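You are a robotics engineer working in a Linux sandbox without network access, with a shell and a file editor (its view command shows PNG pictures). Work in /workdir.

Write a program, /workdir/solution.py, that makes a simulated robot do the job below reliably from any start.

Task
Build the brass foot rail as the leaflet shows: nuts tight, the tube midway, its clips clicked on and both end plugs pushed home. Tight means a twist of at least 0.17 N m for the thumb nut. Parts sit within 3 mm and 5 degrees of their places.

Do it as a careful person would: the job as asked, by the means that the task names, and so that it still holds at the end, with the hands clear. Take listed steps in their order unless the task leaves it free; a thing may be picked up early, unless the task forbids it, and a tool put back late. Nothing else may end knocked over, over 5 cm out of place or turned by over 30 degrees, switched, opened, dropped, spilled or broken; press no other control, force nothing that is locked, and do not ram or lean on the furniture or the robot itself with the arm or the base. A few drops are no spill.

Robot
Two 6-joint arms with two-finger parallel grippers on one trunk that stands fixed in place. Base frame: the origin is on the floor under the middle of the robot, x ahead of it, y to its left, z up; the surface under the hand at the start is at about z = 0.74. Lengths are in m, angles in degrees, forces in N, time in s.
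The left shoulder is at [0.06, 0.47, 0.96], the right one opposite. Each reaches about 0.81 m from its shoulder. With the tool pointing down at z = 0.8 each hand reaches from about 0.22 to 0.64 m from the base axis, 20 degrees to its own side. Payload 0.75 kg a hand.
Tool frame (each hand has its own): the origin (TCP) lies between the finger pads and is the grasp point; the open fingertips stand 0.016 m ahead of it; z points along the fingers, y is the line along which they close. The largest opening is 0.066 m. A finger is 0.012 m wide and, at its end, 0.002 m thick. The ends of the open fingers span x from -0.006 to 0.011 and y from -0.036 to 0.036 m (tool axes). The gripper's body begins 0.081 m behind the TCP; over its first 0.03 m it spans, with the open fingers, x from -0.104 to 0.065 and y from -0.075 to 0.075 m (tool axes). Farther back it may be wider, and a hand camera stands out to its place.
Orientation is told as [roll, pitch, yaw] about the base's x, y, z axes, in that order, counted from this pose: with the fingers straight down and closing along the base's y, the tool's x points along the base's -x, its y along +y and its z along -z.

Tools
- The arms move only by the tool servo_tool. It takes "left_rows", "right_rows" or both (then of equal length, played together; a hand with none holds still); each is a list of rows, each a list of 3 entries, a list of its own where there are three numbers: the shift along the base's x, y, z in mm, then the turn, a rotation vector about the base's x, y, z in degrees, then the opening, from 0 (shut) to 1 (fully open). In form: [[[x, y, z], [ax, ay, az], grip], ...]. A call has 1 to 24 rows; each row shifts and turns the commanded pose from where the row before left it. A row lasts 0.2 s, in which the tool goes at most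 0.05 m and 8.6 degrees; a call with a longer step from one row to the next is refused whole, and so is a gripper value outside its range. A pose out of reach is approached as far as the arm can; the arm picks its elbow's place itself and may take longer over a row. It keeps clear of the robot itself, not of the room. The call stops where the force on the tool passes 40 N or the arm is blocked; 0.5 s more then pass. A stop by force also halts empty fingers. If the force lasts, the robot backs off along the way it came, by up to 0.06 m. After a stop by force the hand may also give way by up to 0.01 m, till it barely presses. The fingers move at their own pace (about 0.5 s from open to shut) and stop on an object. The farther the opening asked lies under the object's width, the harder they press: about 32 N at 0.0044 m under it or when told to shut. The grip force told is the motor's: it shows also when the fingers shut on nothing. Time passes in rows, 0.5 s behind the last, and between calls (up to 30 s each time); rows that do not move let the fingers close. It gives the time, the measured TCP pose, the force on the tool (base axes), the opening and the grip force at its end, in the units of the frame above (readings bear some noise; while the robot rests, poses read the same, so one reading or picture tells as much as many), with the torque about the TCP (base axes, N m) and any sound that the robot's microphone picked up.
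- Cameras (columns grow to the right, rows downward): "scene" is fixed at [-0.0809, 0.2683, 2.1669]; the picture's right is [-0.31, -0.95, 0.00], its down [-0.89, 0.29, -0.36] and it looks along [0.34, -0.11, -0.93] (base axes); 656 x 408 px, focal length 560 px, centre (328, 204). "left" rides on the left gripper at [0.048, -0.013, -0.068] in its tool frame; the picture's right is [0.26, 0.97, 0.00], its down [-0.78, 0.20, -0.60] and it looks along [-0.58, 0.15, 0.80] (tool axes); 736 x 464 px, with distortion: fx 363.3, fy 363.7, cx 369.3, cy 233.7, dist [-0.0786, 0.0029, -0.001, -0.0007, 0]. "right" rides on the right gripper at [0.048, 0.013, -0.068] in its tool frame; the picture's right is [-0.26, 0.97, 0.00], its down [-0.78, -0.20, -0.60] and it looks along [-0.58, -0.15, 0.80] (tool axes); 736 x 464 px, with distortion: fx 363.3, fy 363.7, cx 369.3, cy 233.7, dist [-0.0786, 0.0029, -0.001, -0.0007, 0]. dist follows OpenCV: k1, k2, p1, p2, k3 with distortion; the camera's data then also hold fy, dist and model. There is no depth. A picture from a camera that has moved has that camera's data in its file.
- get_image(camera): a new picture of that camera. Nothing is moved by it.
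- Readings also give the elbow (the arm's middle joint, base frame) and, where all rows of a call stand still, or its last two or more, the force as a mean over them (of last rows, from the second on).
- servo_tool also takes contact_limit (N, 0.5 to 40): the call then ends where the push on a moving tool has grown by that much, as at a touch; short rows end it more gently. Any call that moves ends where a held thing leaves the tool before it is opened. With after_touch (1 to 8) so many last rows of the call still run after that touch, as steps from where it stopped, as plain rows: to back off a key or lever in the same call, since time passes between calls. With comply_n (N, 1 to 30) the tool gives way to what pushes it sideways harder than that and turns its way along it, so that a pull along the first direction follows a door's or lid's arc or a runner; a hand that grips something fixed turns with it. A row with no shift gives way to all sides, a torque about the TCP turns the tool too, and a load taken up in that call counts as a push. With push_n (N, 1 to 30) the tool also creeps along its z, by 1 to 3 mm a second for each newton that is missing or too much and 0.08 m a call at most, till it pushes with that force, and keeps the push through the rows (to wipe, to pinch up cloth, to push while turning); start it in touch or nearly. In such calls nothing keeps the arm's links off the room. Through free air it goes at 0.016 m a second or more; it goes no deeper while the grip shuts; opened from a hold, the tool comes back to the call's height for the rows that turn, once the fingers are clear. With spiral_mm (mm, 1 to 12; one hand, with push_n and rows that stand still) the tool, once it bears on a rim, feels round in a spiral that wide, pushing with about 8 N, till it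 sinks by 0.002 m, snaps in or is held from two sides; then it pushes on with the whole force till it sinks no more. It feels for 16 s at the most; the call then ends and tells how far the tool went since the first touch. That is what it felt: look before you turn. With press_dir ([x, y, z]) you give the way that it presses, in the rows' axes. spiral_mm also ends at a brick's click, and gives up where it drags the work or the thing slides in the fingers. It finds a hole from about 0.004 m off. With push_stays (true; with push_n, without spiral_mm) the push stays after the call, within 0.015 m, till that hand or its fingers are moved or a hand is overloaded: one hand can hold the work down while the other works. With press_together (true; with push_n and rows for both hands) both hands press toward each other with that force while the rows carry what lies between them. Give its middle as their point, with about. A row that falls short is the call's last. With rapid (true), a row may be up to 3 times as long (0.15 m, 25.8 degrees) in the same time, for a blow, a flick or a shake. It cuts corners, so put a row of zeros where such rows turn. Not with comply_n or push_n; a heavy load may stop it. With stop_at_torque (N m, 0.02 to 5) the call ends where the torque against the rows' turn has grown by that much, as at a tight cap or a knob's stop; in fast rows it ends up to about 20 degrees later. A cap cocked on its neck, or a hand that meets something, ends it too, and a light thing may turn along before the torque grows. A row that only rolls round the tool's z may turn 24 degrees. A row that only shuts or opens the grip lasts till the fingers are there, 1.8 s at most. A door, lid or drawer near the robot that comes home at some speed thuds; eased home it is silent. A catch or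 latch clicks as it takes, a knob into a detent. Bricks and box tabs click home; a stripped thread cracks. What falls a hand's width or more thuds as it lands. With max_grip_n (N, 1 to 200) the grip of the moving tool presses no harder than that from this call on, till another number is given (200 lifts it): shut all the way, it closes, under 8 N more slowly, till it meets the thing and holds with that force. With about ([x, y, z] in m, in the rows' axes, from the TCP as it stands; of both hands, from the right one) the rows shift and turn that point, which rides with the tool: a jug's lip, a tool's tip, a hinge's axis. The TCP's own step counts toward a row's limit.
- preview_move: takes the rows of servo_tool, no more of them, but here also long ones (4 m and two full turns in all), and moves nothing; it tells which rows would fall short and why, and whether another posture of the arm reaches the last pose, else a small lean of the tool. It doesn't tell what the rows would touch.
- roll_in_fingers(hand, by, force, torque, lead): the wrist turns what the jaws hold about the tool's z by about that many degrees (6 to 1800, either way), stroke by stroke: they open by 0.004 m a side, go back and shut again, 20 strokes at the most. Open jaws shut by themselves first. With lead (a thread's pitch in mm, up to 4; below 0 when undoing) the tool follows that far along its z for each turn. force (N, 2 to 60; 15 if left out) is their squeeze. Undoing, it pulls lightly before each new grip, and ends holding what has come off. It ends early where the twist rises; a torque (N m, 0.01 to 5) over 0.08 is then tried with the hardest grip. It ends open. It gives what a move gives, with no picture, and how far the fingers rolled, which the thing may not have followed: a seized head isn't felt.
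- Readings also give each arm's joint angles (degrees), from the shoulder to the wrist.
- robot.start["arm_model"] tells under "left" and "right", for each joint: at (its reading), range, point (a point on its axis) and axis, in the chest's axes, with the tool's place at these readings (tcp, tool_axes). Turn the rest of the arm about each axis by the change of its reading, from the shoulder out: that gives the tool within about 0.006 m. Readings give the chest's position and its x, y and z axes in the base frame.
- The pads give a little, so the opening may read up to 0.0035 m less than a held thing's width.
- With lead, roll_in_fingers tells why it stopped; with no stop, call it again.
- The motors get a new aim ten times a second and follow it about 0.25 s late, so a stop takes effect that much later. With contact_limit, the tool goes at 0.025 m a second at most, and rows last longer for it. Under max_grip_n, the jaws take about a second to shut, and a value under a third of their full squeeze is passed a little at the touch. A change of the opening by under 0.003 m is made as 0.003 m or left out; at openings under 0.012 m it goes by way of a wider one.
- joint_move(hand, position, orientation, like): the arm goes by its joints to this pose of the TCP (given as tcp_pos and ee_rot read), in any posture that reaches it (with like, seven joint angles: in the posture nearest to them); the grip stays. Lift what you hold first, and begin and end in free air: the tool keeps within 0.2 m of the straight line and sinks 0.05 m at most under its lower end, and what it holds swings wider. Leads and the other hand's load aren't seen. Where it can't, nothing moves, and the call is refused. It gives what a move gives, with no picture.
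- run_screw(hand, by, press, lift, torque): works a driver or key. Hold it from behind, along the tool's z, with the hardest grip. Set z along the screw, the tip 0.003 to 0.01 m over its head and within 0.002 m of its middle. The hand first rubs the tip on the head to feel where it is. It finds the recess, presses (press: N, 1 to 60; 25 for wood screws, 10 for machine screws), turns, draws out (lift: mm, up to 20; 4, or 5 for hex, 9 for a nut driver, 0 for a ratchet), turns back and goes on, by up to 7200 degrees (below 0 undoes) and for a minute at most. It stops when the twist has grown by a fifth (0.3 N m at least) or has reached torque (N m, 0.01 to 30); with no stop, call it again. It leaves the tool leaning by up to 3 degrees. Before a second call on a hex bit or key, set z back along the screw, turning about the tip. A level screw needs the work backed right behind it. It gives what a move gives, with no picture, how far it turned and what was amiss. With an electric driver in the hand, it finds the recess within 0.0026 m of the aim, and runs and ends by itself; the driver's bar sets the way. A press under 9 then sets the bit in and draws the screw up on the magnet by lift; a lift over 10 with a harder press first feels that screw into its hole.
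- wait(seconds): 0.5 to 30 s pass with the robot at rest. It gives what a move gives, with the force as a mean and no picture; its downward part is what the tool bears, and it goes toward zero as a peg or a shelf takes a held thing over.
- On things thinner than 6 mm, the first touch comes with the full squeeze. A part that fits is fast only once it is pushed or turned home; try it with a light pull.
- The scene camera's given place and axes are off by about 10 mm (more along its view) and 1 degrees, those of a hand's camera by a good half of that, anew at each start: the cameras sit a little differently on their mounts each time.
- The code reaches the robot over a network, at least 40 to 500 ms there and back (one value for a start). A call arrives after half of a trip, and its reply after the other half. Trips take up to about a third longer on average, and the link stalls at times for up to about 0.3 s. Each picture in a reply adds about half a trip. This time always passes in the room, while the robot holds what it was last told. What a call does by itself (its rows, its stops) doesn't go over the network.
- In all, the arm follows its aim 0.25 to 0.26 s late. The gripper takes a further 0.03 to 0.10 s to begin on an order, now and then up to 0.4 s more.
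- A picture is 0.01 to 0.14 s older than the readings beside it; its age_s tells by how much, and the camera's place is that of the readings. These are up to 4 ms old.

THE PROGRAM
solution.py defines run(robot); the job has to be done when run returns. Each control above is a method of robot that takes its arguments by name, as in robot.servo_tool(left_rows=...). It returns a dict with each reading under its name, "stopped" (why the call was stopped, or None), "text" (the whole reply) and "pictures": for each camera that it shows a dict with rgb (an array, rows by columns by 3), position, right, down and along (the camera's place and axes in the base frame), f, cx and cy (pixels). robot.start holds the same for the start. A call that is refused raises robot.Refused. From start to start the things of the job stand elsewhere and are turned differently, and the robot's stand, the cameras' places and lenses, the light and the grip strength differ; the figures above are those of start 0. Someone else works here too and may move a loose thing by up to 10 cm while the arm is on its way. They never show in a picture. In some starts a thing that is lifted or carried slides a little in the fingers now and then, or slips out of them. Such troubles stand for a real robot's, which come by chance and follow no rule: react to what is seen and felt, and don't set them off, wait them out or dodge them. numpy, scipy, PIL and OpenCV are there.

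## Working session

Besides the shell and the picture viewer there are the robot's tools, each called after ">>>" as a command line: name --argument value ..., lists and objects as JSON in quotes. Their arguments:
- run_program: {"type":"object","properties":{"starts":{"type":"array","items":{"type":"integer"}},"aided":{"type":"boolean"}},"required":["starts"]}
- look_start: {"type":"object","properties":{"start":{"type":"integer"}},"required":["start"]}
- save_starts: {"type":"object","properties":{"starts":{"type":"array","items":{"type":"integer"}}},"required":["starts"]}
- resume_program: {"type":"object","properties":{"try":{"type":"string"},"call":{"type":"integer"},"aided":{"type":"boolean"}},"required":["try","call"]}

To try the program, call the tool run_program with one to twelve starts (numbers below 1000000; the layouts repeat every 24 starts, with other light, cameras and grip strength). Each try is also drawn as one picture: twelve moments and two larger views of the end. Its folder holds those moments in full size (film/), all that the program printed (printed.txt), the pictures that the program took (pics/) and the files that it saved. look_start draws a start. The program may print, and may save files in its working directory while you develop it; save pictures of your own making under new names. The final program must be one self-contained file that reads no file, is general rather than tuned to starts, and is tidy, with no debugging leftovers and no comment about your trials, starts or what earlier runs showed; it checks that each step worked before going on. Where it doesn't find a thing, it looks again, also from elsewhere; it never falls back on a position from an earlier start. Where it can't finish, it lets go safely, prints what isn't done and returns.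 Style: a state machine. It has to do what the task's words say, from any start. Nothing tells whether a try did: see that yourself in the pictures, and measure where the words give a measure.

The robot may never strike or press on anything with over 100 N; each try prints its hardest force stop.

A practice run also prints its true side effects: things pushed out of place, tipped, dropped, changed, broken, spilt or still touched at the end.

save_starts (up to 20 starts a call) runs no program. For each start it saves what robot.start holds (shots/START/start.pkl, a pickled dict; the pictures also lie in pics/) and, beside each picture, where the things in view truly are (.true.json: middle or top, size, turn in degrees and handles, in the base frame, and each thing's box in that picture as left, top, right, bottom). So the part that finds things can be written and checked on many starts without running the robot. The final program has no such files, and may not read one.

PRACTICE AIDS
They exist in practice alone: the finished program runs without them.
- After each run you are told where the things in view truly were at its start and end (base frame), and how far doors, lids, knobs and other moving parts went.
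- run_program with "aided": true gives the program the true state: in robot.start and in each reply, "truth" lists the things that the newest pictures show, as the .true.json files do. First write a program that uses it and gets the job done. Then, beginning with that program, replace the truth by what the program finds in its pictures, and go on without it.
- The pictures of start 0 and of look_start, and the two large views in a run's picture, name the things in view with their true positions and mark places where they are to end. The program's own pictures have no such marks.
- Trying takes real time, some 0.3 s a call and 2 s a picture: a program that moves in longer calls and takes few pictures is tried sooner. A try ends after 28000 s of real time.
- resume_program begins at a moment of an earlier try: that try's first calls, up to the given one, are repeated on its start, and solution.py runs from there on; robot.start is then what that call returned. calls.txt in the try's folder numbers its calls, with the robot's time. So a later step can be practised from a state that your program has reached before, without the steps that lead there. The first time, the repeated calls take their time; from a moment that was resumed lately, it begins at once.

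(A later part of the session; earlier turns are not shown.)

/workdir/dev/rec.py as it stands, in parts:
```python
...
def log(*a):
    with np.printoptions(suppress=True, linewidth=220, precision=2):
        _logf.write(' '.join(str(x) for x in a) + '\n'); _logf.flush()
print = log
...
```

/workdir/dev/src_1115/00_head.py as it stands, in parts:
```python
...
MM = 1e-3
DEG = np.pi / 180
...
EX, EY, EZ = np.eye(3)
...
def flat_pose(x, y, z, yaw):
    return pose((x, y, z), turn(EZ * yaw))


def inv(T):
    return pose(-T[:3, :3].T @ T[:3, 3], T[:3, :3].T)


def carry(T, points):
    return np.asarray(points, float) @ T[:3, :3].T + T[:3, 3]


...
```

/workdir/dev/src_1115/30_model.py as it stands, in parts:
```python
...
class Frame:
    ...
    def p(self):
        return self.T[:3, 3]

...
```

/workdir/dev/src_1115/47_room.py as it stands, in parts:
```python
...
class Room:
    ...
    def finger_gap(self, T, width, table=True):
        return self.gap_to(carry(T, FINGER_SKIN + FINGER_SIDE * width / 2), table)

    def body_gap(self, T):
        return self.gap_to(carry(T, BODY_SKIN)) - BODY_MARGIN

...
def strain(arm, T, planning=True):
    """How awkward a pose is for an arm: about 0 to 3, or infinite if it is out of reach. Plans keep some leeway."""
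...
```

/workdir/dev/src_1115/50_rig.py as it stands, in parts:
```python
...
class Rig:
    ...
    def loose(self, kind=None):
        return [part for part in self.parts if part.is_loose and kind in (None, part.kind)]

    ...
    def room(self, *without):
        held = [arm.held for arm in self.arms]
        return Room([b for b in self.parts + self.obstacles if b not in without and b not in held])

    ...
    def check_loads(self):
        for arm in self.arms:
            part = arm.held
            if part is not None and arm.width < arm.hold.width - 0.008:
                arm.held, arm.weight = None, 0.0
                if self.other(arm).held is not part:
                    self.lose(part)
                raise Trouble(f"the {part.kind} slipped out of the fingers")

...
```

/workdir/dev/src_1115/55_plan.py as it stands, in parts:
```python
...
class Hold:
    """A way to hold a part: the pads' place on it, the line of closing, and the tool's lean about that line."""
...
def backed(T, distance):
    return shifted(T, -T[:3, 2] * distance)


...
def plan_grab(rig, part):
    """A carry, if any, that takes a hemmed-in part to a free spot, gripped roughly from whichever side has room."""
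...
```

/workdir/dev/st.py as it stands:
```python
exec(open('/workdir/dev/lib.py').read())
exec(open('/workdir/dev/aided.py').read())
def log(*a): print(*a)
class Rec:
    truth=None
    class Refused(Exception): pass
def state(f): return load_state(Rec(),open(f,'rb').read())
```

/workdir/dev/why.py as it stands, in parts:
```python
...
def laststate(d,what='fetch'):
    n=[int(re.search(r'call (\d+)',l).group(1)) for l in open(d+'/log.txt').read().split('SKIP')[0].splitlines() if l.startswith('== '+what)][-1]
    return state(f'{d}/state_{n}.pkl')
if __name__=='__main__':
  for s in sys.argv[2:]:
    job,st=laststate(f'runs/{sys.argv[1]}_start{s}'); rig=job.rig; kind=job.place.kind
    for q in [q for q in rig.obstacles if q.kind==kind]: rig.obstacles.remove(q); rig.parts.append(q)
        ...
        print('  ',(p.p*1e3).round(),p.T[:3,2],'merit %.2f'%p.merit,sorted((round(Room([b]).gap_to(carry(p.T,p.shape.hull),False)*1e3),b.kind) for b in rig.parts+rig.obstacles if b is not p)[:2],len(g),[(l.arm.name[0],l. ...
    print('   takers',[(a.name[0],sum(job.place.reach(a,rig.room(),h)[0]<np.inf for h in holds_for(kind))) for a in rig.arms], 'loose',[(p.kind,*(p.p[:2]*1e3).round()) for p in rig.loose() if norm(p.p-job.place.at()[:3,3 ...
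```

>>> run_program --starts '[20,21,22,23,17,9,1,7,13,11,6,12]' --aided true

```text
start 20: the program ran to its end; ended at 1518 s after 775 calls; force stops 0; side effects: none; picture: runs/036_start20/film.png
truly, at the start (base frame, m): oak block middle [0.4, 0.551, 0.749], turned -145.0 degrees; rail bracket middle [0.294, -0.368, 0.766], turned -2.0 degrees; oak block middle [0.338, 0.373, 0.749], turned 27.0 degrees; rail bracket middle [0.56, -0.27, 0.766], turned -131.0 degrees; brass tube middle [0.33, 0.07, 0.771], turned -180.0 degrees; end plug middle [0.615, -0.079, 0.762], turned -85.0 degrees; end plug middle [0.456, -0.212, 0.762], turned -68.0 degrees; thumb nut middle [0.549, 0.339, 0.746], turned 5.0 degrees; thumb nut middle [0.43, 0.008, 0.746], turned 28.0 degrees; thumb nut middle [0.418, 0.123, 0.746], turned 82.0 degrees; thumb nut middle [0.664, -0.201, 0.746], turned 179.0 degrees; saddle clip middle [0.484, 0.392, 0.757], turned -123.0 degrees; saddle clip middle [0.474, 0.332, 0.757], turned -100.0 degrees; leaflet middle [0.728, 0.183, 0.873], turned -88.0 degrees
truly, at the end (base frame, m): oak block middle [0.51, -0.064, 0.771], turned -90.0 degrees; rail bracket middle [0.51, 0.206, 0.807], turned -90.0 degrees; oak block middle [0.509, 0.206, 0.771], turned -90.0 degrees; rail bracket middle [0.511, -0.065, 0.807], turned -90.0 degrees; brass tube middle [0.511, 0.07, 0.832], turned -1.0 degrees; end plug middle [0.51, 0.286, 0.832], turned -180.0 degrees; end plug middle [0.511, -0.147, 0.832], turned -180.0 degrees; thumb nut middle [0.56, 0.244, 0.768], turned 12.0 degrees; thumb nut middle [0.511, -0.115, 0.792], turned 163.0 degrees; saddle clip middle [0.51, 0.206, 0.84], turned 91.0 degrees; saddle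 clip middle [0.511, -0.065, 0.84], turned 90.0 degrees

start 21: the program ran to its end; ended at 1463 s after 827 calls; force stops 0; side effects: none; picture: runs/036_start21/film.png
truly, at the start (base frame, m): oak block middle [0.341, 0.434, 0.749], turned -100.0 degrees; rail bracket middle [0.308, -0.304, 0.766], turned -50.0 degrees; oak block middle [0.537, 0.351, 0.749], turned -167.0 degrees; rail bracket middle [0.517, -0.248, 0.766], turned -125.0 degrees; brass tube middle [0.33, 0.07, 0.771], turned 180.0 degrees; end plug middle [0.595, -0.051, 0.762], turned 148.0 degrees; end plug middle [0.666, -0.379, 0.762], turned 39.0 degrees; thumb nut middle [0.619, 0.048, 0.746], turned 165.0 degrees; thumb nut middle [0.388, 0.041, 0.746], turned -69.0 degrees; thumb nut middle [0.399, -0.047, 0.746], turned 94.0 degrees; thumb nut middle [0.275, 0.074, 0.746], turned -68.0 degrees; saddle clip middle [0.408, 0.166, 0.757], turned -40.0 degrees; saddle clip middle [0.545, 0.454, 0.757], turned -12.0 degrees; leaflet middle [0.76, 0.118, 0.873], turned -95.0 degrees
truly, at the end (base frame, m): oak block middle [0.51, -0.064, 0.771], turned -90.0 degrees; rail bracket middle [0.511, -0.066, 0.807], turned 90.0 degrees; oak block middle [0.51, 0.204, 0.771], turned 90.0 degrees; rail bracket middle [0.51, 0.205, 0.807], turned -90.0 degrees; brass tube middle [0.51, 0.07, 0.832], turned 0.0 degrees; end plug middle [0.51, 0.286, 0.832], turned -180.0 degrees; end plug middle [0.511, -0.146, 0.832], turned 0.0 degrees; thumb nut middle [0.647, 0.063, 0.75], turned 8.0 degrees; saddle clip middle [0.51, 0.205, 0.84], turned -90.0 degrees; saddle clip middle [0.511, -0.066, 0.84], turned -90.0 degrees

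start 22: the program ran to its end; ended at 1468 s after 846 calls; force stops 3, the hardest at 43 N; side effects: none; picture: runs/036_start22/film.png
truly, at the start (base frame, m): oak block middle [0.364, 0.398, 0.749], turned -99.0 degrees; rail bracket middle [0.417, -0.206, 0.766], turned -2.0 degrees; oak block middle [0.442, 0.532, 0.749], turned -15.0 degrees; rail bracket middle [0.591, -0.231, 0.766], turned -163.0 degrees; brass tube middle [0.33, 0.07, 0.771], turned -180.0 degrees; end plug middle [0.606, -0.058, 0.762], turned 32.0 degrees; end plug middle [0.576, -0.329, 0.762], turned 52.0 degrees; thumb nut middle [0.377, 0.251, 0.746], turned 175.0 degrees; thumb nut middle [0.273, 0.304, 0.746], turned 167.0 degrees; thumb nut middle [0.258, 0.187, 0.746], turned 45.0 degrees; thumb nut middle [0.402, 0.033, 0.746], turned -69.0 degrees; saddle clip middle [0.481, 0.366, 0.757], turned 69.0 degrees; saddle clip middle [0.57, 0.457, 0.757], turned -110.0 degrees; leaflet middle [0.787, 0.093, 0.873], turned -86.0 degrees
truly, at the end (base frame, m): oak block middle [0.509, 0.206, 0.771], turned -90.0 degrees; rail bracket middle [0.511, -0.065, 0.807], turned 90.0 degrees; oak block middle [0.509, -0.064, 0.771], turned 90.0 degrees; rail bracket middle [0.509, 0.206, 0.807], turned -90.0 degrees; brass tube middle [0.51, 0.07, 0.832], turned -180.0 degrees; end plug middle [0.511, -0.147, 0.832], turned -180.0 degrees; end plug middle [0.509, 0.286, 0.832], turned -180.0 degrees; saddle clip middle [0.509, 0.206, 0.84], turned 90.0 degrees; saddle clip middle [0.511, -0.065, 0.84], turned 90.0 degrees

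start 23: the program ran to its end; ended at 1572 s after 729 calls; force stops 0; side effects: none; picture: runs/036_start23/film.png
truly, at the start (base frame, m): oak block middle [0.342, 0.397, 0.749], turned -84.0 degrees; rail bracket middle [0.331, -0.26, 0.766], turned 4.0 degrees; oak block middle [0.685, 0.373, 0.749], turned 142.0 degrees; rail bracket middle [0.404, -0.099, 0.766], turned -94.0 degrees; brass tube middle [0.33, 0.07, 0.771], turned 180.0 degrees; end plug middle [0.564, -0.196, 0.762], turned -24.0 degrees; end plug middle [0.505, -0.346, 0.762], turned 138.0 degrees; thumb nut middle [0.273, 0.299, 0.746], turned 177.0 degrees; thumb nut middle [0.437, 0.287, 0.746], turned -110.0 degrees; thumb nut middle [0.277, 0.018, 0.746], turned -44.0 degrees; thumb nut middle [0.589, -0.019, 0.746], turned -104.0 degrees; saddle clip middle [0.499, 0.365, 0.757], turned -131.0 degrees; saddle clip middle [0.424, 0.45, 0.757], turned -105.0 degrees; leaflet middle [0.749, 0.056, 0.873], turned -85.0 degrees
truly, at the end (base frame, m): oak block middle [0.509, 0.206, 0.771], turned -90.0 degrees; rail bracket middle [0.509, 0.206, 0.807], turned 90.0 degrees; oak block middle [0.509, -0.064, 0.771], turned 90.0 degrees; rail bracket middle [0.51, -0.066, 0.807], turned -90.0 degrees; brass tube middle [0.51, 0.071, 0.833], turned 0.0 degrees; end plug middle [0.51, -0.146, 0.832], turned 180.0 degrees; end plug middle [0.51, 0.287, 0.832], turned -180.0 degrees; thumb nut middle [0.51, -0.015, 0.798], turned -90.0 degrees; thumb nut middle [0.51, 0.255, 0.792], turned 61.0 degrees; thumb nut middle [0.51, 0.155, 0.798], turned -161.0 degrees; thumb nut middle [0.51, -0.115, 0.798], turned 38.0 degrees; saddle clip middle [0.509, 0.206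, 0.84], turned -90.0 degrees; saddle clip middle [0.51, -0.066, 0.84], turned 90.0 degrees

start 17: the program ran to its end; ended at 1139 s after 554 calls; force stops 0; side effects: none; picture: runs/036_start17/film.png
truly, at the start (base frame, m): oak block middle [0.333, 0.488, 0.749], turned 113.0 degrees; rail bracket middle [0.318, -0.221, 0.766], turned 22.0 degrees; oak block middle [0.56, 0.376, 0.749], turned -56.0 degrees; rail bracket middle [0.47, -0.229, 0.766], turned 68.0 degrees; brass tube middle [0.33, 0.07, 0.771], turned 180.0 degrees; end plug middle [0.727, -0.176, 0.762], turned 83.0 degrees; end plug middle [0.559, -0.353, 0.762], turned 51.0 degrees; thumb nut middle [0.404, 0.113, 0.746], turned 177.0 degrees; thumb nut middle [0.379, 0.239, 0.746], turned 12.0 degrees; thumb nut middle [0.594, 0.181, 0.746], turned -70.0 degrees; thumb nut middle [0.616, -0.231, 0.746], turned 90.0 degrees; saddle clip middle [0.413, 0.169, 0.757], turned 78.0 degrees; saddle clip middle [0.432, 0.456, 0.757], turned -84.0 degrees
truly, at the end (base frame, m): oak block middle [0.51, -0.064, 0.771], turned 90.0 degrees; rail bracket middle [0.509, 0.205, 0.807], turned -90.0 degrees; oak block middle [0.509, 0.206, 0.771], turned -90.0 degrees; rail bracket middle [0.509, -0.066, 0.807], turned 90.0 degrees; brass tube middle [0.509, 0.073, 0.833], turned 0.0 degrees; end plug middle [0.759, -0.158, 0.758], turned 116.0 degrees; end plug middle [0.509, -0.153, 0.832], turned -3.0 degrees; saddle clip middle [0.509, 0.205, 0.84], turned 90.0 degrees; saddle clip middle [0.509, -0.066, 0.84], turned -90.0 degrees

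start 9: the program ran to its end; ended at 1021 s after 578 calls; force stops 0; side effects: none; picture: runs/036_start9/film.png
truly, at the start (base frame, m): oak block middle [0.392, 0.429, 0.749], turned 0.0 degrees; rail bracket middle [0.635, -0.364, 0.766], turned 103.0 degrees; oak block middle [0.372, 0.273, 0.749], turned -91.0 degrees; rail bracket middle [0.306, -0.294, 0.766], turned 120.0 degrees; brass tube middle [0.28, 0.02, 0.771], turned 180.0 degrees; end plug middle [0.499, -0.29, 0.762], turned -101.0 degrees; end plug middle [0.315, -0.42, 0.762], turned -88.0 degrees; thumb nut middle [0.229, 0.016, 0.746], turned -89.0 degrees; thumb nut middle [0.333, -0.052, 0.746], turned 180.0 degrees; thumb nut middle [0.386, -0.043, 0.746], turned -55.0 degrees; thumb nut middle [0.527, -0.344, 0.746], turned -105.0 degrees; saddle clip middle [0.449, 0.285, 0.757], turned -25.0 degrees; saddle clip middle [0.562, 0.336, 0.757], turned 148.0 degrees; leaflet middle [0.689, 0.015, 0.873], turned -94.0 degrees
truly, at the end (base frame, m): oak block middle [0.46, -0.114, 0.771], turned 89.0 degrees; rail bracket middle [0.461, 0.155, 0.807], turned 90.0 degrees; oak block middle [0.459, 0.156, 0.771], turned -90.0 degrees; rail bracket middle [0.459, -0.116, 0.807], turned 90.0 degrees; brass tube middle [0.46, 0.019, 0.832], turned 0.0 degrees; end plug middle [0.461, 0.236, 0.832], turned 180.0 degrees; end plug middle [0.459, -0.197, 0.832], turned 180.0 degrees; thumb nut middle [0.304, -0.001, 0.75], turned -97.0 degrees; thumb nut middle [0.46, -0.165, 0.798], turned -1.0 degrees; saddle clip middle [0.461, 0.155, 0.84], turned -90.0 degrees; saddle clip middle [0.459, -0.116, 0.84], turned -90.0 degrees

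start 1: the program ran to its end; ended at 1614 s after 803 calls; force stops 0; side effects: none; picture: runs/036_start1/film.png
truly, at the start (base frame, m): oak block middle [0.303, 0.236, 0.749], turned -103.0 degrees; rail bracket middle [0.385, -0.436, 0.766], turned -131.0 degrees; oak block middle [0.68, 0.263, 0.749], turned 65.0 degrees; rail bracket middle [0.591, -0.26, 0.766], turned 92.0 degrees; brass tube middle [0.33, -0.13, 0.771], turned 180.0 degrees; end plug middle [0.695, -0.419, 0.762], turned -55.0 degrees; end plug middle [0.589, -0.46, 0.762], turned 131.0 degrees; thumb nut middle [0.272, -0.131, 0.746], turned 173.0 degrees; thumb nut middle [0.434, -0.025, 0.746], turned 12.0 degrees; thumb nut middle [0.385, -0.303, 0.746], turned 61.0 degrees; thumb nut middle [0.39, -0.021, 0.746], turned -111.0 degrees; saddle clip middle [0.396, 0.189, 0.757], turned -173.0 degrees; saddle clip middle [0.419, 0.272, 0.757], turned 134.0 degrees
truly, at the end (base frame, m): oak block middle [0.509, -0.266, 0.771], turned 90.0 degrees; rail bracket middle [0.511, -0.265, 0.807], turned -90.0 degrees; oak block middle [0.51, 0.006, 0.771], turned -90.0 degrees; rail bracket middle [0.511, 0.006, 0.807], turned -90.0 degrees; brass tube middle [0.511, -0.129, 0.832], turned 9.0 degrees; end plug middle [0.511, -0.346, 0.832], turned 180.0 degrees; end plug middle [0.511, 0.087, 0.832], turned 180.0 degrees; thumb nut middle [0.51, 0.055, 0.798], turned -145.0 degrees; thumb nut middle [0.51, -0.215, 0.798], turned -51.0 degrees; saddle clip middle [0.511, -0.265, 0.84], turned 90.0 degrees; saddle clip middle [0.511, 0.006, 0.84], turned 90.0 degrees

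start 7: the program ran to its end; ended at 825 s after 492 calls; force stops 3, the hardest at 40 N; side effects: none; picture: runs/036_start7/film.png
truly, at the start (base frame, m): oak block middle [0.344, 0.322, 0.749], turned 17.0 degrees; rail bracket middle [0.358, -0.424, 0.766], turned -93.0 degrees; oak block middle [0.497, 0.287, 0.749], turned -73.0 degrees; rail bracket middle [0.482, -0.407, 0.766], turned -71.0 degrees; brass tube middle [0.38, -0.08, 0.771], turned 180.0 degrees; end plug middle [0.639, -0.433, 0.762], turned -84.0 degrees; end plug middle [0.566, -0.543, 0.762], turned -17.0 degrees; thumb nut middle [0.441, -0.274, 0.746], turned 74.0 degrees; thumb nut middle [0.437, -0.03, 0.746], turned -112.0 degrees; thumb nut middle [0.584, -0.376, 0.746], turned -65.0 degrees; thumb nut middle [0.317, -0.307, 0.746], turned -101.0 degrees; saddle clip middle [0.693, 0.229, 0.757], turned -139.0 degrees; saddle clip middle [0.73, 0.344, 0.757], turned 14.0 degrees
truly, at the end (base frame, m): oak block middle [0.559, -0.216, 0.771], turned -90.0 degrees; rail bracket middle [0.559, 0.056, 0.807], turned 90.0 degrees; oak block middle [0.56, 0.055, 0.771], turned -90.0 degrees; rail bracket middle [0.559, -0.216, 0.807], turned -90.0 degrees; brass tube middle [0.47, -0.073, 0.759], turned -176.0 degrees; end plug middle [0.639, -0.433, 0.762], turned -84.0 degrees; end plug middle [0.566, -0.543, 0.762], turned -17.0 degrees; thumb nut middle [0.56, 0.005, 0.798], turned 9.0 degrees; thumb nut middle [0.56, 0.105, 0.798], turned -132.0 degrees; thumb nut middle [0.56, -0.265, 0.798], turned -33.0 degrees; thumb nut middle [0.559, -0.165, 0.792], turned -30.0 degrees; saddle clip middle [0.693, 0.229, 0.757], turned -139.0 degrees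; saddle clip middle [0.73, 0.344, 0.757], turned 14.0 degrees

start 13: the program ran to its end; ended at 297 s after 166 calls; force stops 0; side effects: none; picture: runs/036_start13/film.png
truly, at the start (base frame, m): oak block middle [0.394, 0.399, 0.749], turned -105.0 degrees; rail bracket middle [0.287, -0.16, 0.766], turned 75.0 degrees; oak block middle [0.607, 0.463, 0.749], turned -96.0 degrees; rail bracket middle [0.404, -0.24, 0.766], turned -111.0 degrees; brass tube middle [0.38, 0.07, 0.771], turned 180.0 degrees; end plug middle [0.67, -0.22, 0.762], turned -180.0 degrees; end plug middle [0.525, -0.303, 0.762], turned -93.0 degrees; thumb nut middle [0.314, 0.055, 0.746], turned 94.0 degrees; thumb nut middle [0.447, -0.054, 0.746], turned -41.0 degrees; thumb nut middle [0.642, -0.147, 0.746], turned -23.0 degrees; thumb nut middle [0.434, 0.153, 0.746], turned -124.0 degrees; saddle clip middle [0.313, 0.314, 0.757], turned 153.0 degrees; saddle clip middle [0.475, 0.553, 0.757], turned 4.0 degrees; leaflet middle [0.772, 0.154, 0.873], turned -96.0 degrees
truly, at the end (base frame, m): oak block middle [0.654, 0.219, 0.749], turned 84.0 degrees; rail bracket middle [0.287, -0.16, 0.766], turned 75.0 degrees; oak block middle [0.559, -0.066, 0.771], turned 90.0 degrees; rail bracket middle [0.404, -0.24, 0.766], turned -111.0 degrees; brass tube middle [0.38, 0.07, 0.771], turned 180.0 degrees; end plug middle [0.67, -0.22, 0.762], turned -180.0 degrees; end plug middle [0.525, -0.303, 0.762], turned -93.0 degrees; thumb nut middle [0.314, 0.055, 0.746], turned 94.0 degrees; thumb nut middle [0.447, -0.054, 0.746], turned -41.0 degrees; thumb nut middle [0.493, -0.389, 0.746], turned 172.0 degrees; thumb nut middle [0.434, 0.153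, 0.746], turned -124.0 degrees; saddle clip middle [0.313, 0.314, 0.757], turned 153.0 degrees; saddle clip middle [0.475, 0.553, 0.757], turned 4.0 degrees

start 11: the program ran to its end; ended at 1069 s after 588 calls; force stops 0; side effects: none; picture: runs/036_start11/film.png
truly, at the start (base frame, m): oak block middle [0.383, 0.501, 0.749], turned -93.0 degrees; rail bracket middle [0.341, -0.193, 0.766], turned -91.0 degrees; oak block middle [0.641, 0.528, 0.749], turned -153.0 degrees; rail bracket middle [0.444, -0.299, 0.766], turned -91.0 degrees; brass tube middle [0.33, 0.12, 0.771], turned -180.0 degrees; end plug middle [0.642, -0.101, 0.762], turned -43.0 degrees; end plug middle [0.538, -0.199, 0.762], turned 5.0 degrees; thumb nut middle [0.28, 0.248, 0.746], turned 128.0 degrees; thumb nut middle [0.438, 0.186, 0.746], turned 58.0 degrees; thumb nut middle [0.379, 0.116, 0.746], turned -93.0 degrees; thumb nut middle [0.604, 0.087, 0.746], turned -15.0 degrees; saddle clip middle [0.488, 0.371, 0.757], turned 110.0 degrees; saddle clip middle [0.412, 0.35, 0.757], turned 140.0 degrees; leaflet middle [0.755, 0.162, 0.873], turned -89.0 degrees
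truly, at the end (base frame, m): oak block middle [0.51, -0.014, 0.771], turned -91.0 degrees; rail bracket middle [0.509, 0.256, 0.807], turned 90.0 degrees; oak block middle [0.509, 0.256, 0.771], turned 90.0 degrees; rail bracket middle [0.509, -0.015, 0.807], turned 90.0 degrees; brass tube middle [0.509, 0.122, 0.832], turned -8.0 degrees; end plug middle [0.656, -0.069, 0.758], turned -25.0 degrees; end plug middle [0.51, -0.104, 0.832], turned -172.0 degrees; thumb nut middle [0.51, -0.065, 0.798], turned 165.0 degrees; saddle clip middle [0.509, 0.256, 0.84], turned 89.0 degrees; saddle clip middle [0.509, -0.015, 0.84], turned 90.0 degrees

start 6: the program ran to its end; ended at 1338 s after 721 calls; force stops 0; side effects: none; picture: runs/036_start6/film.png
truly, at the start (base frame, m): oak block middle [0.41, 0.335, 0.749], turned -20.0 degrees; rail bracket middle [0.354, -0.374, 0.766], turned 58.0 degrees; oak block middle [0.448, 0.455, 0.749], turned 157.0 degrees; rail bracket middle [0.523, -0.268, 0.766], turned 13.0 degrees; brass tube middle [0.38, 0.02, 0.771], turned -180.0 degrees; end plug middle [0.641, -0.272, 0.762], turned -34.0 degrees; end plug middle [0.465, -0.414, 0.762], turned -134.0 degrees; thumb nut middle [0.457, -0.058, 0.746], turned -54.0 degrees; thumb nut middle [0.33, 0.158, 0.746], turned 42.0 degrees; thumb nut middle [0.476, -0.19, 0.746], turned 163.0 degrees; thumb nut middle [0.627, -0.081, 0.746], turned 146.0 degrees; saddle clip middle [0.526, 0.293, 0.757], turned -169.0 degrees; saddle clip middle [0.599, 0.391, 0.757], turned -176.0 degrees
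truly, at the end (base frame, m): oak block middle [0.56, -0.115, 0.771], turned 90.0 degrees; rail bracket middle [0.561, -0.114, 0.807], turned -90.0 degrees; oak block middle [0.56, 0.156, 0.771], turned 90.0 degrees; rail bracket middle [0.559, 0.156, 0.807], turned 90.0 degrees; brass tube middle [0.56, 0.02, 0.833], turned -180.0 degrees; end plug middle [0.559, 0.236, 0.832], turned 0.0 degrees; end plug middle [0.561, -0.197, 0.832], turned 0.0 degrees; thumb nut middle [0.56, -0.165, 0.798], turned -150.0 degrees; saddle clip middle [0.559, 0.156, 0.84], turned 90.0 degrees; saddle clip middle [0.561, -0.114, 0.84], turned 91.0 degrees

start 12: the program ran to its end; ended at 1239 s after 679 calls; force stops 0; side effects: none; picture: runs/036_start12/film.png
truly, at the start (base frame, m): oak block middle [0.312, 0.19, 0.749], turned -89.0 degrees; rail bracket middle [0.306, -0.464, 0.766], turned 127.0 degrees; oak block middle [0.446, 0.226, 0.749], turned 144.0 degrees; rail bracket middle [0.441, -0.478, 0.766], turned 85.0 degrees; brass tube middle [0.33, -0.13, 0.771], turned 180.0 degrees; end plug middle [0.592, -0.325, 0.762], turned 11.0 degrees; end plug middle [0.614, -0.454, 0.762], turned -18.0 degrees; thumb nut middle [0.423, -0.301, 0.746], turned -135.0 degrees; thumb nut middle [0.274, 0.05, 0.746], turned 93.0 degrees; thumb nut middle [0.254, -0.005, 0.746], turned -102.0 degrees; thumb nut middle [0.265, -0.195, 0.746], turned -116.0 degrees; saddle clip middle [0.72, 0.235, 0.757], turned 158.0 degrees; saddle clip middle [0.567, 0.237, 0.757], turned -26.0 degrees; leaflet middle [0.743, -0.05, 0.873], turned -90.0 degrees
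truly, at the end (base frame, m): oak block middle [0.51, -0.264, 0.771], turned 90.0 degrees; rail bracket middle [0.511, -0.266, 0.807], turned 90.0 degrees; oak block middle [0.51, 0.006, 0.771], turned -90.0 degrees; rail bracket middle [0.511, 0.004, 0.807], turned -90.0 degrees; brass tube middle [0.511, -0.13, 0.832], turned 0.0 degrees; end plug middle [0.511, -0.347, 0.832], turned -180.0 degrees; end plug middle [0.51, 0.086, 0.832], turned -180.0 degrees; thumb nut middle [0.51, -0.215, 0.798], turned -43.0 degrees; thumb nut middle [0.354, -0.018, 0.75], turned -106.0 degrees; saddle clip middle [0.511, 0.004, 0.84], turned -90.0 degrees; saddle clip middle [0.511, -0.266, 0.84], turned -90.0 degrees
```

```bash
cd /workdir; cat dev/ev.sh; for s in 20 21 22 23 17 9 1 7 13 11 6 12; do echo "--- $s: $(grep -c DROP runs/036_start$s/log.txt) drops; skips $(grep -c SKIP runs/036_start$s/log.txt)"; cat runs/036_start$s/printed.txt | cut -c1-70 | uniq -c | sed 's/  */ /g; s/slipped out of the fingers/slip/; s/the arm was stopped (the held thing left the tool)/LEFT/' | tr '\n' ';' | cut -c1-900; echo; done
```

```text
#!/bin/bash
# ev.sh RUN: troubles, stops, sounds per start
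for d in runs/$1_start*; do echo "--- $d $(grep '^==' $d/log.txt | tail -1 | cut -c1-60)"; awk '/^==/{st=$2" "$3" c"$5" t"$7} /^[a-z_]+: |Traceback|Error|^not done|^the foot|REFUSED/{print "  ["st"] "$0} /STOP/&&!/torque grew/{print "  ["st"] "substr($0,1,110)} /HEARD/&&!/snap/{print "  ["st"] "$0}' $d/log.txt | cut -c1-170 | head -${2:-12}; done
--- 20: 8 drops; skips 1

--- 21: 9 drops; skips 1

--- 22: 9 drops; skips 0

--- 23: 9 drops; skips 0

--- 17: 10 drops; skips 0

--- 9: 8 drops; skips 1

--- 1: 8 drops; skips 0

--- 7: 6 drops; skips 0

--- 13: 1 drops; skips 0

--- 11: 8 drops; skips 0

--- 6: 10 drops; skips 0

--- 12: 8 drops; skips 1
```

```bash
cd /workdir; cat > dev/ev2.sh <<'E'
#!/bin/bash
# compact troubles per start
for d in runs/$1_start*; do echo "--- ${d##*start}"; awk '/^==/{st=$3} /^[a-z_]+: |Traceback|Error|^not done|^the foot|REFUSED|^SKIP|^FLIP/{print st" "substr($0,1,75)} /^DROP/{print st" DROP"}' $d/log.txt | grep -v "left the tool\|slipped out" | uniq -c | sed 's/^ *1 //; s/^ *\([0-9]*\) /\1x /' | tr '\n' ';' | cut -c1-${2:-1000}; echo; done
E
chmod +x dev/ev2.sh; dev/ev2.sh 036
```

```text
--- 1
nut4 DROP;nut5 DROP;nut6 DROP;nut7 DROP;clip9 DROP;clip10 DROP;plug11 DROP;plug12 DROP;3x plug12 insert: the plug is not in its place;plug12 the foot rail is built;

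--- 11
bracket2 DROP;nut4 DROP;nut5 DROP;nut7 DROP;clip9 DROP;clip10 DROP;plug11 DROP;plug12 DROP;8x plug12 fetch: no plug can be picked up;plug12 not done: tube, plug, plug;

--- 12
nut4 DROP;nut5 DROP;nut6 DROP;5x nut7 fetch: no nut can be picked up;nut7 SKIP nut [([0.51, -0.215, 0.798], -43.0, 0, [0.792, 0.804]), ([0.51, -0.045;tube7 DROP;clip8 DROP;clip9 DROP;plug10 DROP;plug11 DROP;plug11 fetch: the hand does not get to where it is sent;plug11 the foot rail is built;

--- 13
block0 DROP;block0 fetch: the block is not where it was;8x block1 fetch: no block can be picked up;block1 not done: block, bracket, bracket, nut, nut, nut, nut, tube, clip, clip, pl;

--- 17
call clear: the fingers missed the nut;block0 DROP;nut4 DROP;nut5 DROP;nut6 DROP;nut7 DROP;tube8 DROP;clip9 DROP;clip10 DROP;plug11 DROP;plug12 DROP;8x plug12 fetch: no plug can be picked up;plug12 not done: tube, plug, plug;

--- 20
nut4 DROP;nut4 FLIPPED NUT;nut5 DROP;nut5 clear: the hand has no room at the nut;nut6 DROP;5x nut7 fetch: no nut can be picked up;nut7 SKIP nut [([0.56, 0.244, 0.768], 12.0, 0, [0.762, 0.774]), ([0.51, -0.115, ;tube7 DROP;clip8 DROP;clip9 DROP;plug10 fetch: the plug is not where it was;plug10 DROP;plug11 DROP;plug11 the foot rail is built;

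--- 21
block1 DROP;nut4 DROP;nut5 DROP;nut6 DROP;nut7 DROP;2x nut7 fetch: no nut can be picked up;nut7 SKIP nut [([0.647, 0.063, 0.75], 8.0, 90, [0.737, 0.764]), ([0.51, -0.015, ;clip8 DROP;clip9 DROP;plug10 DROP;plug11 DROP;plug11 the foot rail is built;

--- 22
nut4 DROP;nut4 fetch: the nut is not where it was;nut5 DROP;nut6 DROP;nut6 FLIPPED NUT;nut7 DROP;tube8 DROP;tube8 lay: the arm was stopped (stopped in row 3 (left hand): the force on the to;tube8 lay: the arm was stopped (stopped in row 3 (right hand): the force on the t;tube8 lay: the arm was stopped (stopped in row 1 (right hand): the force on the t;tube8 lay: the tube lies otherwise than thought;clip9 DROP;clip10 DROP;plug11 DROP;plug12 DROP;plug12 the foot rail is built;

--- 23
nut4 DROP;nut5 DROP;nut6 DROP;nut7 DROP;nut7 FLIPPED NUT;tube8 DROP;clip9 DROP;clip10 DROP;plug11 DROP;plug11 insert: the plug can't be made out in the fingers;plug12 DROP;plug12 the foot rail is built;

--- 6
block0 fetch: the block is not where it was;block1 DROP;bracket3 fetch: no bracket can be picked up;nut4 DROP;nut5 DROP;nut6 DROP;nut7 DROP;tube8 DROP;clip9 DROP;clip10 DROP;plug11 DROP;plug12 DROP;plug12 the foot rail is built;

--- 7
block1 DROP;nut4 DROP;nut5 DROP;nut6 DROP;nut7 DROP;tube8 DROP;tube8 lay: the arm was stopped (stopped in row 4 (right hand): the force on the t;3x tube8 lay: the hand does not get to where it is sent;2x tube8 lay: the arm was stopped (stopped in row 3 (right hand): the force on the t;2x tube8 lay: the hand does not get to where it is sent;tube8 not done: tube, clip, clip, plug, plug;

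--- 9
nut4 DROP;nut5 DROP;nut6 DROP;nut7 DROP;4x nut7 fetch: no nut can be picked up;nut7 SKIP nut [([0.46, 0.105, 0.798], 30.0, 0, [0.792, 0.804]), ([0.304, -0.001,;clip8 DROP;clip9 DROP;plug10 DROP;plug11 DROP;plug11 the foot rail is built;
```

```bash
cd /workdir; export OMP_NUM_THREADS=1; python3 dev/why.py 036 12 20 21 9 13 11 17 2>&1 | cut -c1-260; for s in 7 22; do echo "--- $s"; grep -n -A40 "^DROP tube" runs/036_start$s/log.txt | cut -c1-200 | head -50; done
```

```text
--- 12 tube board [ 0.51 -0.13  0.74]
Traceback (most recent call last):
  File "/workdir/dev/why.py", line 13, in <module>
    g=grasps_of(rig,p,rig.room(p))
  File "/workdir/src/55_plan.py", line 138, in grasps_of
    for arm, hold in itertools.product(arms or rig.arms, holds_for(part.kind, T_part[2, 2] > 0.9)):
                                                         ~~~~~~~~~^^^^^^^^^^^^^^^^^^^^^^^^^^^^^^^
  File "/workdir/src/55_plan.py", line 19, in holds_for
    spots = {"block": [((x, 0, 10), EY, 50, abs(x) / 40, 0) for x in (0, 20, -20, 40, -40)],
            ~~~~~~~~~~~~~~~~~~~~~~~~~~~~~~~~~~~~~~~~~~~~~~~~~~~~~~~~~~~~~~~~~~~~~~~~~~~~~~~~
KeyError: 'tube'
--- 7
329:DROP tube after 0.118 at [-0.18 -0.19  0.14] None
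330-  STOP the held thing left the tool
331-lay: the tube slipped out of the fingers
332-== recover tube8 call 315 clock 514 cpu 57 n 164
333-== find_parts tube8 call 318 clock 522 cpu 57 n 164
334-from above [('board', 0.62), ('tube', 0.57)]
335-== clear tube8 call 322 clock 527 cpu 57 n 164
336-== lay tube8 call 322 clock 527 cpu 57 n 164
337-  tube hold left 0.3 -10 [185.72   1.87  24.15] [-0.17 -0.34 -0.93]
338-  tube hold right 3.7 0 [-184.8     3.21   22.83] [ 0.   -0.64 -0.77]
339-  gone clip [0.74 0.35 0.74] 0.0 0.33294117
340-  tube seen [0.6401202412854761, 0.5957472263602738] [-0.59  0.08  3.42  0.1   0.   -0.22]
341-  STOP stopped in row 4 (right hand): the force on the tool passed its limit at 40 N (the readings are from after the stop); the commanded pose is now the measured one
342-lay: the arm was stopped (stopped in row 4 (right hand): the force on the tool passed its limit at 40 N (the readings are from after the stop); the commanded pose is now the measured one)
343-== recover tube8 call 329 clock 540 cpu 59 n 164
344-== find_parts tube8 call 331 clock 544 cpu 59 n 164
345-search ['clip']
346-search ['clip']
347-search ['clip']
348-search ['clip']
349-search ['clip']
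350-search ['clip']
351-  new clip 1 0.72 [743.7  346.43 757.14] [-0. -0.  1.] [([0.73, 0.344, 0.757], 14.0, 0, [0.74, 0.774])]
352-== clear tube8 call 346 clock 572 cpu 62 n 164
353-== lay tube8 call 346 clock 572 cpu 62 n 164
354-  tube hold left 0.3 -10 [185.72   1.87  24.15] [-0.17 -0.34 -0.93]
355-  tube hold right 2.8 0 [-184.8     2.5    23.33] [ 0.   -0.5  -0.87]
356-  tube seen [0.6486439343460244, 0.6491282071647313] [-0.28  0.05  0.07  0.    0.   -0.03]
357-lay: the hand does not get to where it is sent
358-== recover tube8 call 359 clock 591 cpu 63 n 164
359-== find_parts tube8 call 361 clock 595 cpu 63 n 164
360-== clear tube8 call 361 clock 595 cpu 63 n 164
361-== lay tube8 call 361 clock 595 cpu 64 n 164
362-  tube hold left 0.3 -10 [185.72   1.87  24.15] [-0.17 -0.34 -0.93]
363-  tube hold right 2.7 0 [-184.8     2.5    23.33] [ 0.   -0.5  -0.87]
364-  gone plug [ 0.66 -0.43  0.74] 0.0 nan
365-  tube seen [0.6445548440034109, 0.6420099396296919] [-0.14  0.02  0.17  0.    0.   -0.01]
366-lay: the hand does not get to where it is sent
367-== recover tube8 call 376 clock 614 cpu 65 n 164
368-== find_parts tube8 call 378 clock 618 cpu 65 n 164
369-search ['plug']
--- 22
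384:DROP tube after 0.203 at [-0.09 -0.19  0.14] None
385-  STOP the held thing left the tool
386-lay: the tube slipped out of the fingers
387-== recover tube8 call 471 clock 893 cpu 67 n 176
388-== find_parts tube8 call 474 clock 901 cpu 67 n 176
389-from above [('board', 0.64), ('tube', 0.72)]
390-== clear tube8 call 478 clock 906 cpu 67 n 176
391-== lay tube8 call 478 clock 906 cpu 68 n 176
392-  tube hold left 2.7 0 [184.8    2.5   23.33] [ 0.   -0.5  -0.87]
393-  tube hold right 1.4 0 [-184.8     2.5    23.33] [ 0.   -0.5  -0.87]
394-  tube seen [0.6635933091812358, 0.7168262148340937] [-0.2   0.48  0.63  0.09 -0.    0.16]
395-  STOP stopped in row 3 (left hand): the force on the tool passed its limit at 40 N (the readings are from after the stop); the commanded pose is now the measured one
396-lay: the arm was stopped (stopped in row 3 (left hand): the force on the tool passed its limit at 40 N (the readings are from after the stop); the commanded pose is now the measured one)
397-== recover tube8 call 484 clock 918 cpu 69 n 176
398-== find_parts tube8 call 486 clock 921 cpu 69 n 176
399-== clear tube8 call 486 clock 921 cpu 69 n 176
400-== lay tube8 call 486 clock 921 cpu 70 n 176
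401-  tube hold left 2.2 0 [184.8    1.71  23.7 ] [ 0.   -0.34 -0.94]
402-  tube hold right 1.3 0 [-184.8     2.5    23.33] [ 0.   -0.5  -0.87]
403-  tube seen [0.751661325000741, 0.7194781764901871] [ 0.06 -0.    0.09  0.03 -0.   -0.01]
404-  STOP stopped in row 3 (right hand): the force on the tool passed its limit at 40 N (the readings are from after the stop); the commanded pose is now the measured one
405-lay: the arm was stopped (stopped in row 3 (right hand): the force on the tool passed its limit at 40 N (the readings are from after the stop); the commanded pose is now the measured one)
406-== recover tube8 call 500 clock 938 cpu 71 n 176
407-== find_parts tube8 call 502 clock 942 cpu 71 n 176
408-== clear tube8 call 502 clock 942 cpu 71 n 176
409-== lay tube8 call 502 clock 942 cpu 72 n 176
410-  tube hold left 2.2 0 [184.8    1.71  23.7 ] [ 0.   -0.34 -0.94]
411-  tube hold right 1.4 0 [-184.8     2.5    23.33] [ 0.   -0.5  -0.87]
412-  tube seen [0.7436386186229798, 0.7190586274702836] [-0.02 -0.02  0.04  0.    0.   -0.01]
413-  STOP stopped in row 1 (right hand): the force on the tool passed its limit at 43 N (the readings are from after the stop); the commanded pose is now the measured one
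414-lay: the arm was stopped (stopped in row 1 (right hand): the force on the tool passed its limit at 43 N (the readings are from after the stop); the commanded pose is now the measured one)
415-== recover tube8 call 518 clock 960 cpu 73 n 176
416-== find_parts tube8 call 520 clock 964 cpu 73 n 176
417-== clear tube8 call 520 clock 964 cpu 73 n 176
418-== lay tube8 call 520 clock 964 cpu 73 n 176
419-  tube hold left 2.2 0 [184.8    1.71  23.7 ] [ 0.   -0.34 -0.94]
420-  tube hold right 1.3 0 [-184.8     2.5    23.33] [ 0.   -0.5  -0.87]
421-  tube seen [0.7257397832882894, 0.723166766554761] [-17.1   -3.97  -0.16  -0.     0.    -2.45]
422-lay: the tube lies otherwise than thought
423-== recover tube8 call 525 clock 968 cpu 74 n 176
424-== find_parts tube8 call 526 clock 971 cpu 74 n 176
```

```bash
cd /workdir; export OMP_NUM_THREADS=1; python3 - <<'E'
s=open('dev/why.py').read()
s=s.replace("if l.startswith('== '+what)][-1]\n","if l.startswith('== '+what)]\n    n=n[-2]\n")
s=s.replace("kind=job.place.kind","kind=job.place.kind if job.place.kind!='tube' else 'nut'")
s=s.replace("    print('   takers'","    if kind==job.place.kind: print('   takers'")
open('dev/why.py','w').write(s)
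E
python3 dev/why.py 036 12 20 21 9 13 11 17 2>&1 | cut -c1-260; grep -B12 -m1 "no block can" runs/036_start13/log.txt | cut -c1-200;  grep -B8 -A12 -m1 "no bracket can" runs/036_start6/log.txt | cut -c1-200
```

```text
--- 12 nut board [ 0.51 -0.13  0.74]
   [349. -16. 750.] [ 0.95 -0.31 -0.08] merit 0.13 [(0, 'tube'), (0, 'tube rests')] 0 []
--- 20 nut board [0.52 0.07 0.74]
   [573. 225. 740.] [ 0. -0.  1.] merit 0.36 [(-10, 'board'), (23, 'block')] 0 []
--- 21 nut board [0.52 0.07 0.74]
   takers [('l', np.int64(13)), ('r', 0)] loose []
--- 9 nut board [0.46 0.01 0.74]
   [298.  -7. 753.] [ 0.98 -0.12 -0.15] merit 0.17 [(1, 'tube'), (30, 'block')] 0 []
--- 13 block board [0.57 0.07 0.74]
   [664. 219. 742.] [-0.  0.  1.] merit 0.03 [(2, 'leaflet'), (7, 'board')] 0 []
   takers [('l', np.int64(59)), ('r', 0)] loose [('block', np.float64(664.0), np.float64(219.0))]
--- 11 plug board [0.51 0.13 0.74]
   [654. -77. 755.] [0.36 0.92 0.13] merit 0.23 [(0, 'leaflet'), (30, 'block')] 0 []
   takers [('l', np.int64(13)), ('r', 0)] loose []
--- 17 plug board [0.52 0.07 0.74]
   [ 750. -173.  755.] [0.84 0.53 0.13] merit 0.22 [(30, 'block'), (30, 'block')] 0 []
   takers [('l', np.int64(13)), ('r', 0)] loose []
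search ['block']
  new block 1 0.46 [650.21 219.26 767.77] [-1.   0.   0.1] [([0.654, 0.219, 0.749], 84.0, 0, [0.74, 0.759])]
  examine block [650.19 219.32 767.78] 3 pictures 5 options [([0.654, 0.219, 0.749], 84.0, 0, [0.74, 0.759])]
    option block [569.85 205.35 762.48] [0. 0. 1.] [0.02 0.14 0.  ] [161 127 259] -> [589.96 201.54 759.99] [-0. -0.  1.]
    option block [659.21 219.27 766.92] [-1.   0.   0.1] [0.03 0.34 0.37] [243 245 218] -> [658.38 209.56 760.71] [-0.99  0.11  0.09]
    option block [666.8 208.5 740. ] [0. 0. 1.] [0.15 0.73 0.56] [317 288 256] -> [664.37 218.92 740.03] [-0.  0.  1.]
    option block [646.03 192.26 762.3 ] [0. 0. 1.] [0.14 0.72 0.57] [310 292 252] -> [664.24 218.88 741.82] [-0.  0.  1.]
    option block [664.5  218.68 740.  ] [0. 0. 1.] [0.15 0.73 0.56] [317 287 256] -> [664.36 218.95 740.03] [-0.  0.  1.]
    option block [646.03 192.26 762.3 ] [0. 0. 1.] [0.14 0.72 0.57] [310 292 252] -> [664.24 218.88 741.82] [-0.  0.  1.]
  new block 3 0.43 [664.21 218.89 750.88] [-0.  0.  1.] [([0.654, 0.219, 0.749], 84.0, 0, [0.74, 0.759])]
== clear block1 call 164 clock 269 cpu 55 n 176
== fetch block1 call 164 clock 269 cpu 58 n 176
fetch: no block can be picked up
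search ['bracket', 'nut']
search ['bracket', 'nut']
search ['bracket', 'nut']
search ['bracket', 'nut']
search ['bracket', 'nut']
search ['bracket', 'nut']
== clear bracket3 call 262 clock 501 cpu 78 n 176
== fetch bracket3 call 262 clock 501 cpu 80 n 176
fetch: no bracket can be picked up
== recover bracket3 call 262 clock 501 cpu 80 n 176
== find_parts bracket3 call 262 clock 501 cpu 80 n 176
search ['bracket', 'nut']
  new nut 1 0.51 [ 485.59 -187.5   746.02] [-0. -0.  1.] [([0.478, -0.192, 0.746], 165.0, 0, [0.74, 0.752])]
  new nut 1 0.52 [ 485.58 -187.48  746.02] [-0. -0.  1.] [([0.478, -0.192, 0.746], 165.0, 0, [0.74, 0.752])]
  examine nut [ 485.58 -187.48  746.02] 3 pictures 3 options [([0.478, -0.192, 0.746], 165.0, 0, [0.74, 0.752])]
    option nut [ 485.58 -187.48  740.02] [-0. -0.  1.] [0.56 0.72 0.2 ] [111  97 102] -> [ 485.65 -187.66  740.01] [-0. -0.  1.]
    option nut [ 478.89 -194.72  751.1 ] [0.64 0.77 0.  ] [0.18 0.25 0.01] [ 71  83 104] -> [ 478.77 -193.78  748.28] [0.52 0.85 0.06]
    option nut [ 481.88 -186.53  751.1 ] [ 0.98 -0.17  0.  ] [0.22 0.17 0.06] [113  47  93] -> [ 482.31 -183.52  749.34] [ 0.99 -0.11 -0.04]
    option nut [ 485.58 -187.48  740.02] [-0. -0.  1.] [0.56 0.72 0.2 ] [111  97 102] -> [ 485.65 -187.66  740.01] [-0. -0.  1.]
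  new nut 3 0.45 [ 485.65 -187.66  746.01] [-0. -0.  1.] [([0.478, -0.192, 0.746], 165.0, 0, [0.74, 0.752])]
search ['bracket']
```

```bash
cd /workdir; export OMP_NUM_THREADS=1; cat > dev/t51.py <<'E'
exec(open('/workdir/dev/why.py').read().split("if __name__")[0])
for s in sys.argv[2:]:
    job,st=laststate(f'runs/{sys.argv[1]}_start{s}'); rig=job.rig
    for q in [q for q in rig.obstacles if q.kind=='nut']: rig.obstacles.remove(q); rig.parts.append(q)
    part=[p for p in rig.loose() if not p.stands_on_table and p.kind!='tube'][0]; room=rig.room(part); out=[]
    print(s,part.kind,carry(part.T,part.shape.middle)*1e3,[(b.kind,(b.p*1e3).round()) for b in rig.parts+rig.obstacles if 'tube' in b.kind])
    for yaw, lean, rise in itertools.product(range(0, 360, 15), range(-48, 49, 12), (3, 7)):
        frame = flat_pose(*carry(part.T, part.shape.middle), yaw * DEG)
        across = carry(inv(frame) @ part.T, part.shape.hull)[:, 1] / MM
        hold = Hold((0, (across.max() + across.min()) / 2, rise), EY, np.ptp(across), lean, rise / 4); T=frame@hold.tool
        for arm in rig.arms:
            st=strain(arm,T); sb=strain(arm,backed(T,.055))
            if st<np.inf: out.append((round(min(room.finger_gap(T,hold.width+.008),room.body_gap(T)+.002)*1e3,1),round(room.finger_gap(T,hold.width+.008,False)*1e3,1),round(room.body_gap(T)*1e3,1),arm.name,yaw,lean,rise,round(st,1),round(sb,1)))
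    for o in sorted(out)[::-1][:5]: print('   ',o)
    print(plan_grab(rig,part))
E
python3 dev/t51.py 036 9 12 11 17
```

```text
9 nut [303.79  -7.33 751.86] [('tube', array([281.,  14., 752.])), ('tube rests', array([281.,  14., 740.]))]
    (np.float64(-1.4), np.float64(-1.4), 23.0, 'right', 0, 24, 3, 0.2, 0.4)
    (np.float64(-1.4), np.float64(-1.4), 23.0, 'left', 0, 24, 3, 0.5, 1.8)
    (np.float64(-1.7), np.float64(-1.7), 23.0, 'right', 180, -24, 3, 0.2, 0.4)
    (np.float64(-1.7), np.float64(-1.7), 23.0, 'left', 180, -24, 3, 0.4, 1.0)
    (np.float64(-2.1), np.float64(-2.1), 23.0, 'right', 180, -24, 7, 0.2, 0.4)
[]
12 nut [354.29 -17.68 749.73] [('tube', array([ 331., -131.,  752.])), ('tube rests', array([ 331., -131.,  740.]))]
    (np.float64(-7.2), np.float64(-7.2), np.float64(8.7), 'right', 345, 24, 7, 0.3, 0.5)
    (np.float64(-7.4), np.float64(-7.4), 23.0, 'right', 180, -12, 7, 0.1, 0.2)
    (np.float64(-7.4), np.float64(-7.4), 23.0, 'right', 180, -24, 7, 1.8, inf)
    (np.float64(-7.4), np.float64(-7.4), 23.0, 'left', 180, -12, 7, 1.1, inf)
    (np.float64(-7.4), np.float64(-7.4), np.float64(8.4), 'right', 0, 12, 7, 0.1, 0.2)
[]
11 plug [662.17 -56.11 757.73] [('tube', array([514., 133., 814.])), ('tube rests', array([334., 132., 740.]))]
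    (np.float64(2.9), np.float64(21.6), np.float64(0.9), 'right', 225, 48, 3, 1.2, 1.1)
    (np.float64(2.7), np.float64(22.3), np.float64(0.7), 'right', 45, -48, 3, 1.0, 0.9)
    (np.float64(0.8), np.float64(23.7), np.float64(-1.2), 'right', 45, -48, 7, 0.9, 0.9)
    (np.float64(0.7), np.float64(23.6), np.float64(-1.3), 'right', 225, 48, 7, 1.1, 1.1)
    (np.float64(-2.2), np.float64(18.3), np.float64(-4.2), 'right', 30, -48, 7, 1.1, inf)
[]
17 plug [ 769.09 -161.4   758.27] [('tube', array([520.,  70., 814.])), ('tube rests', array([340.,  68., 740.]))]
[]
```

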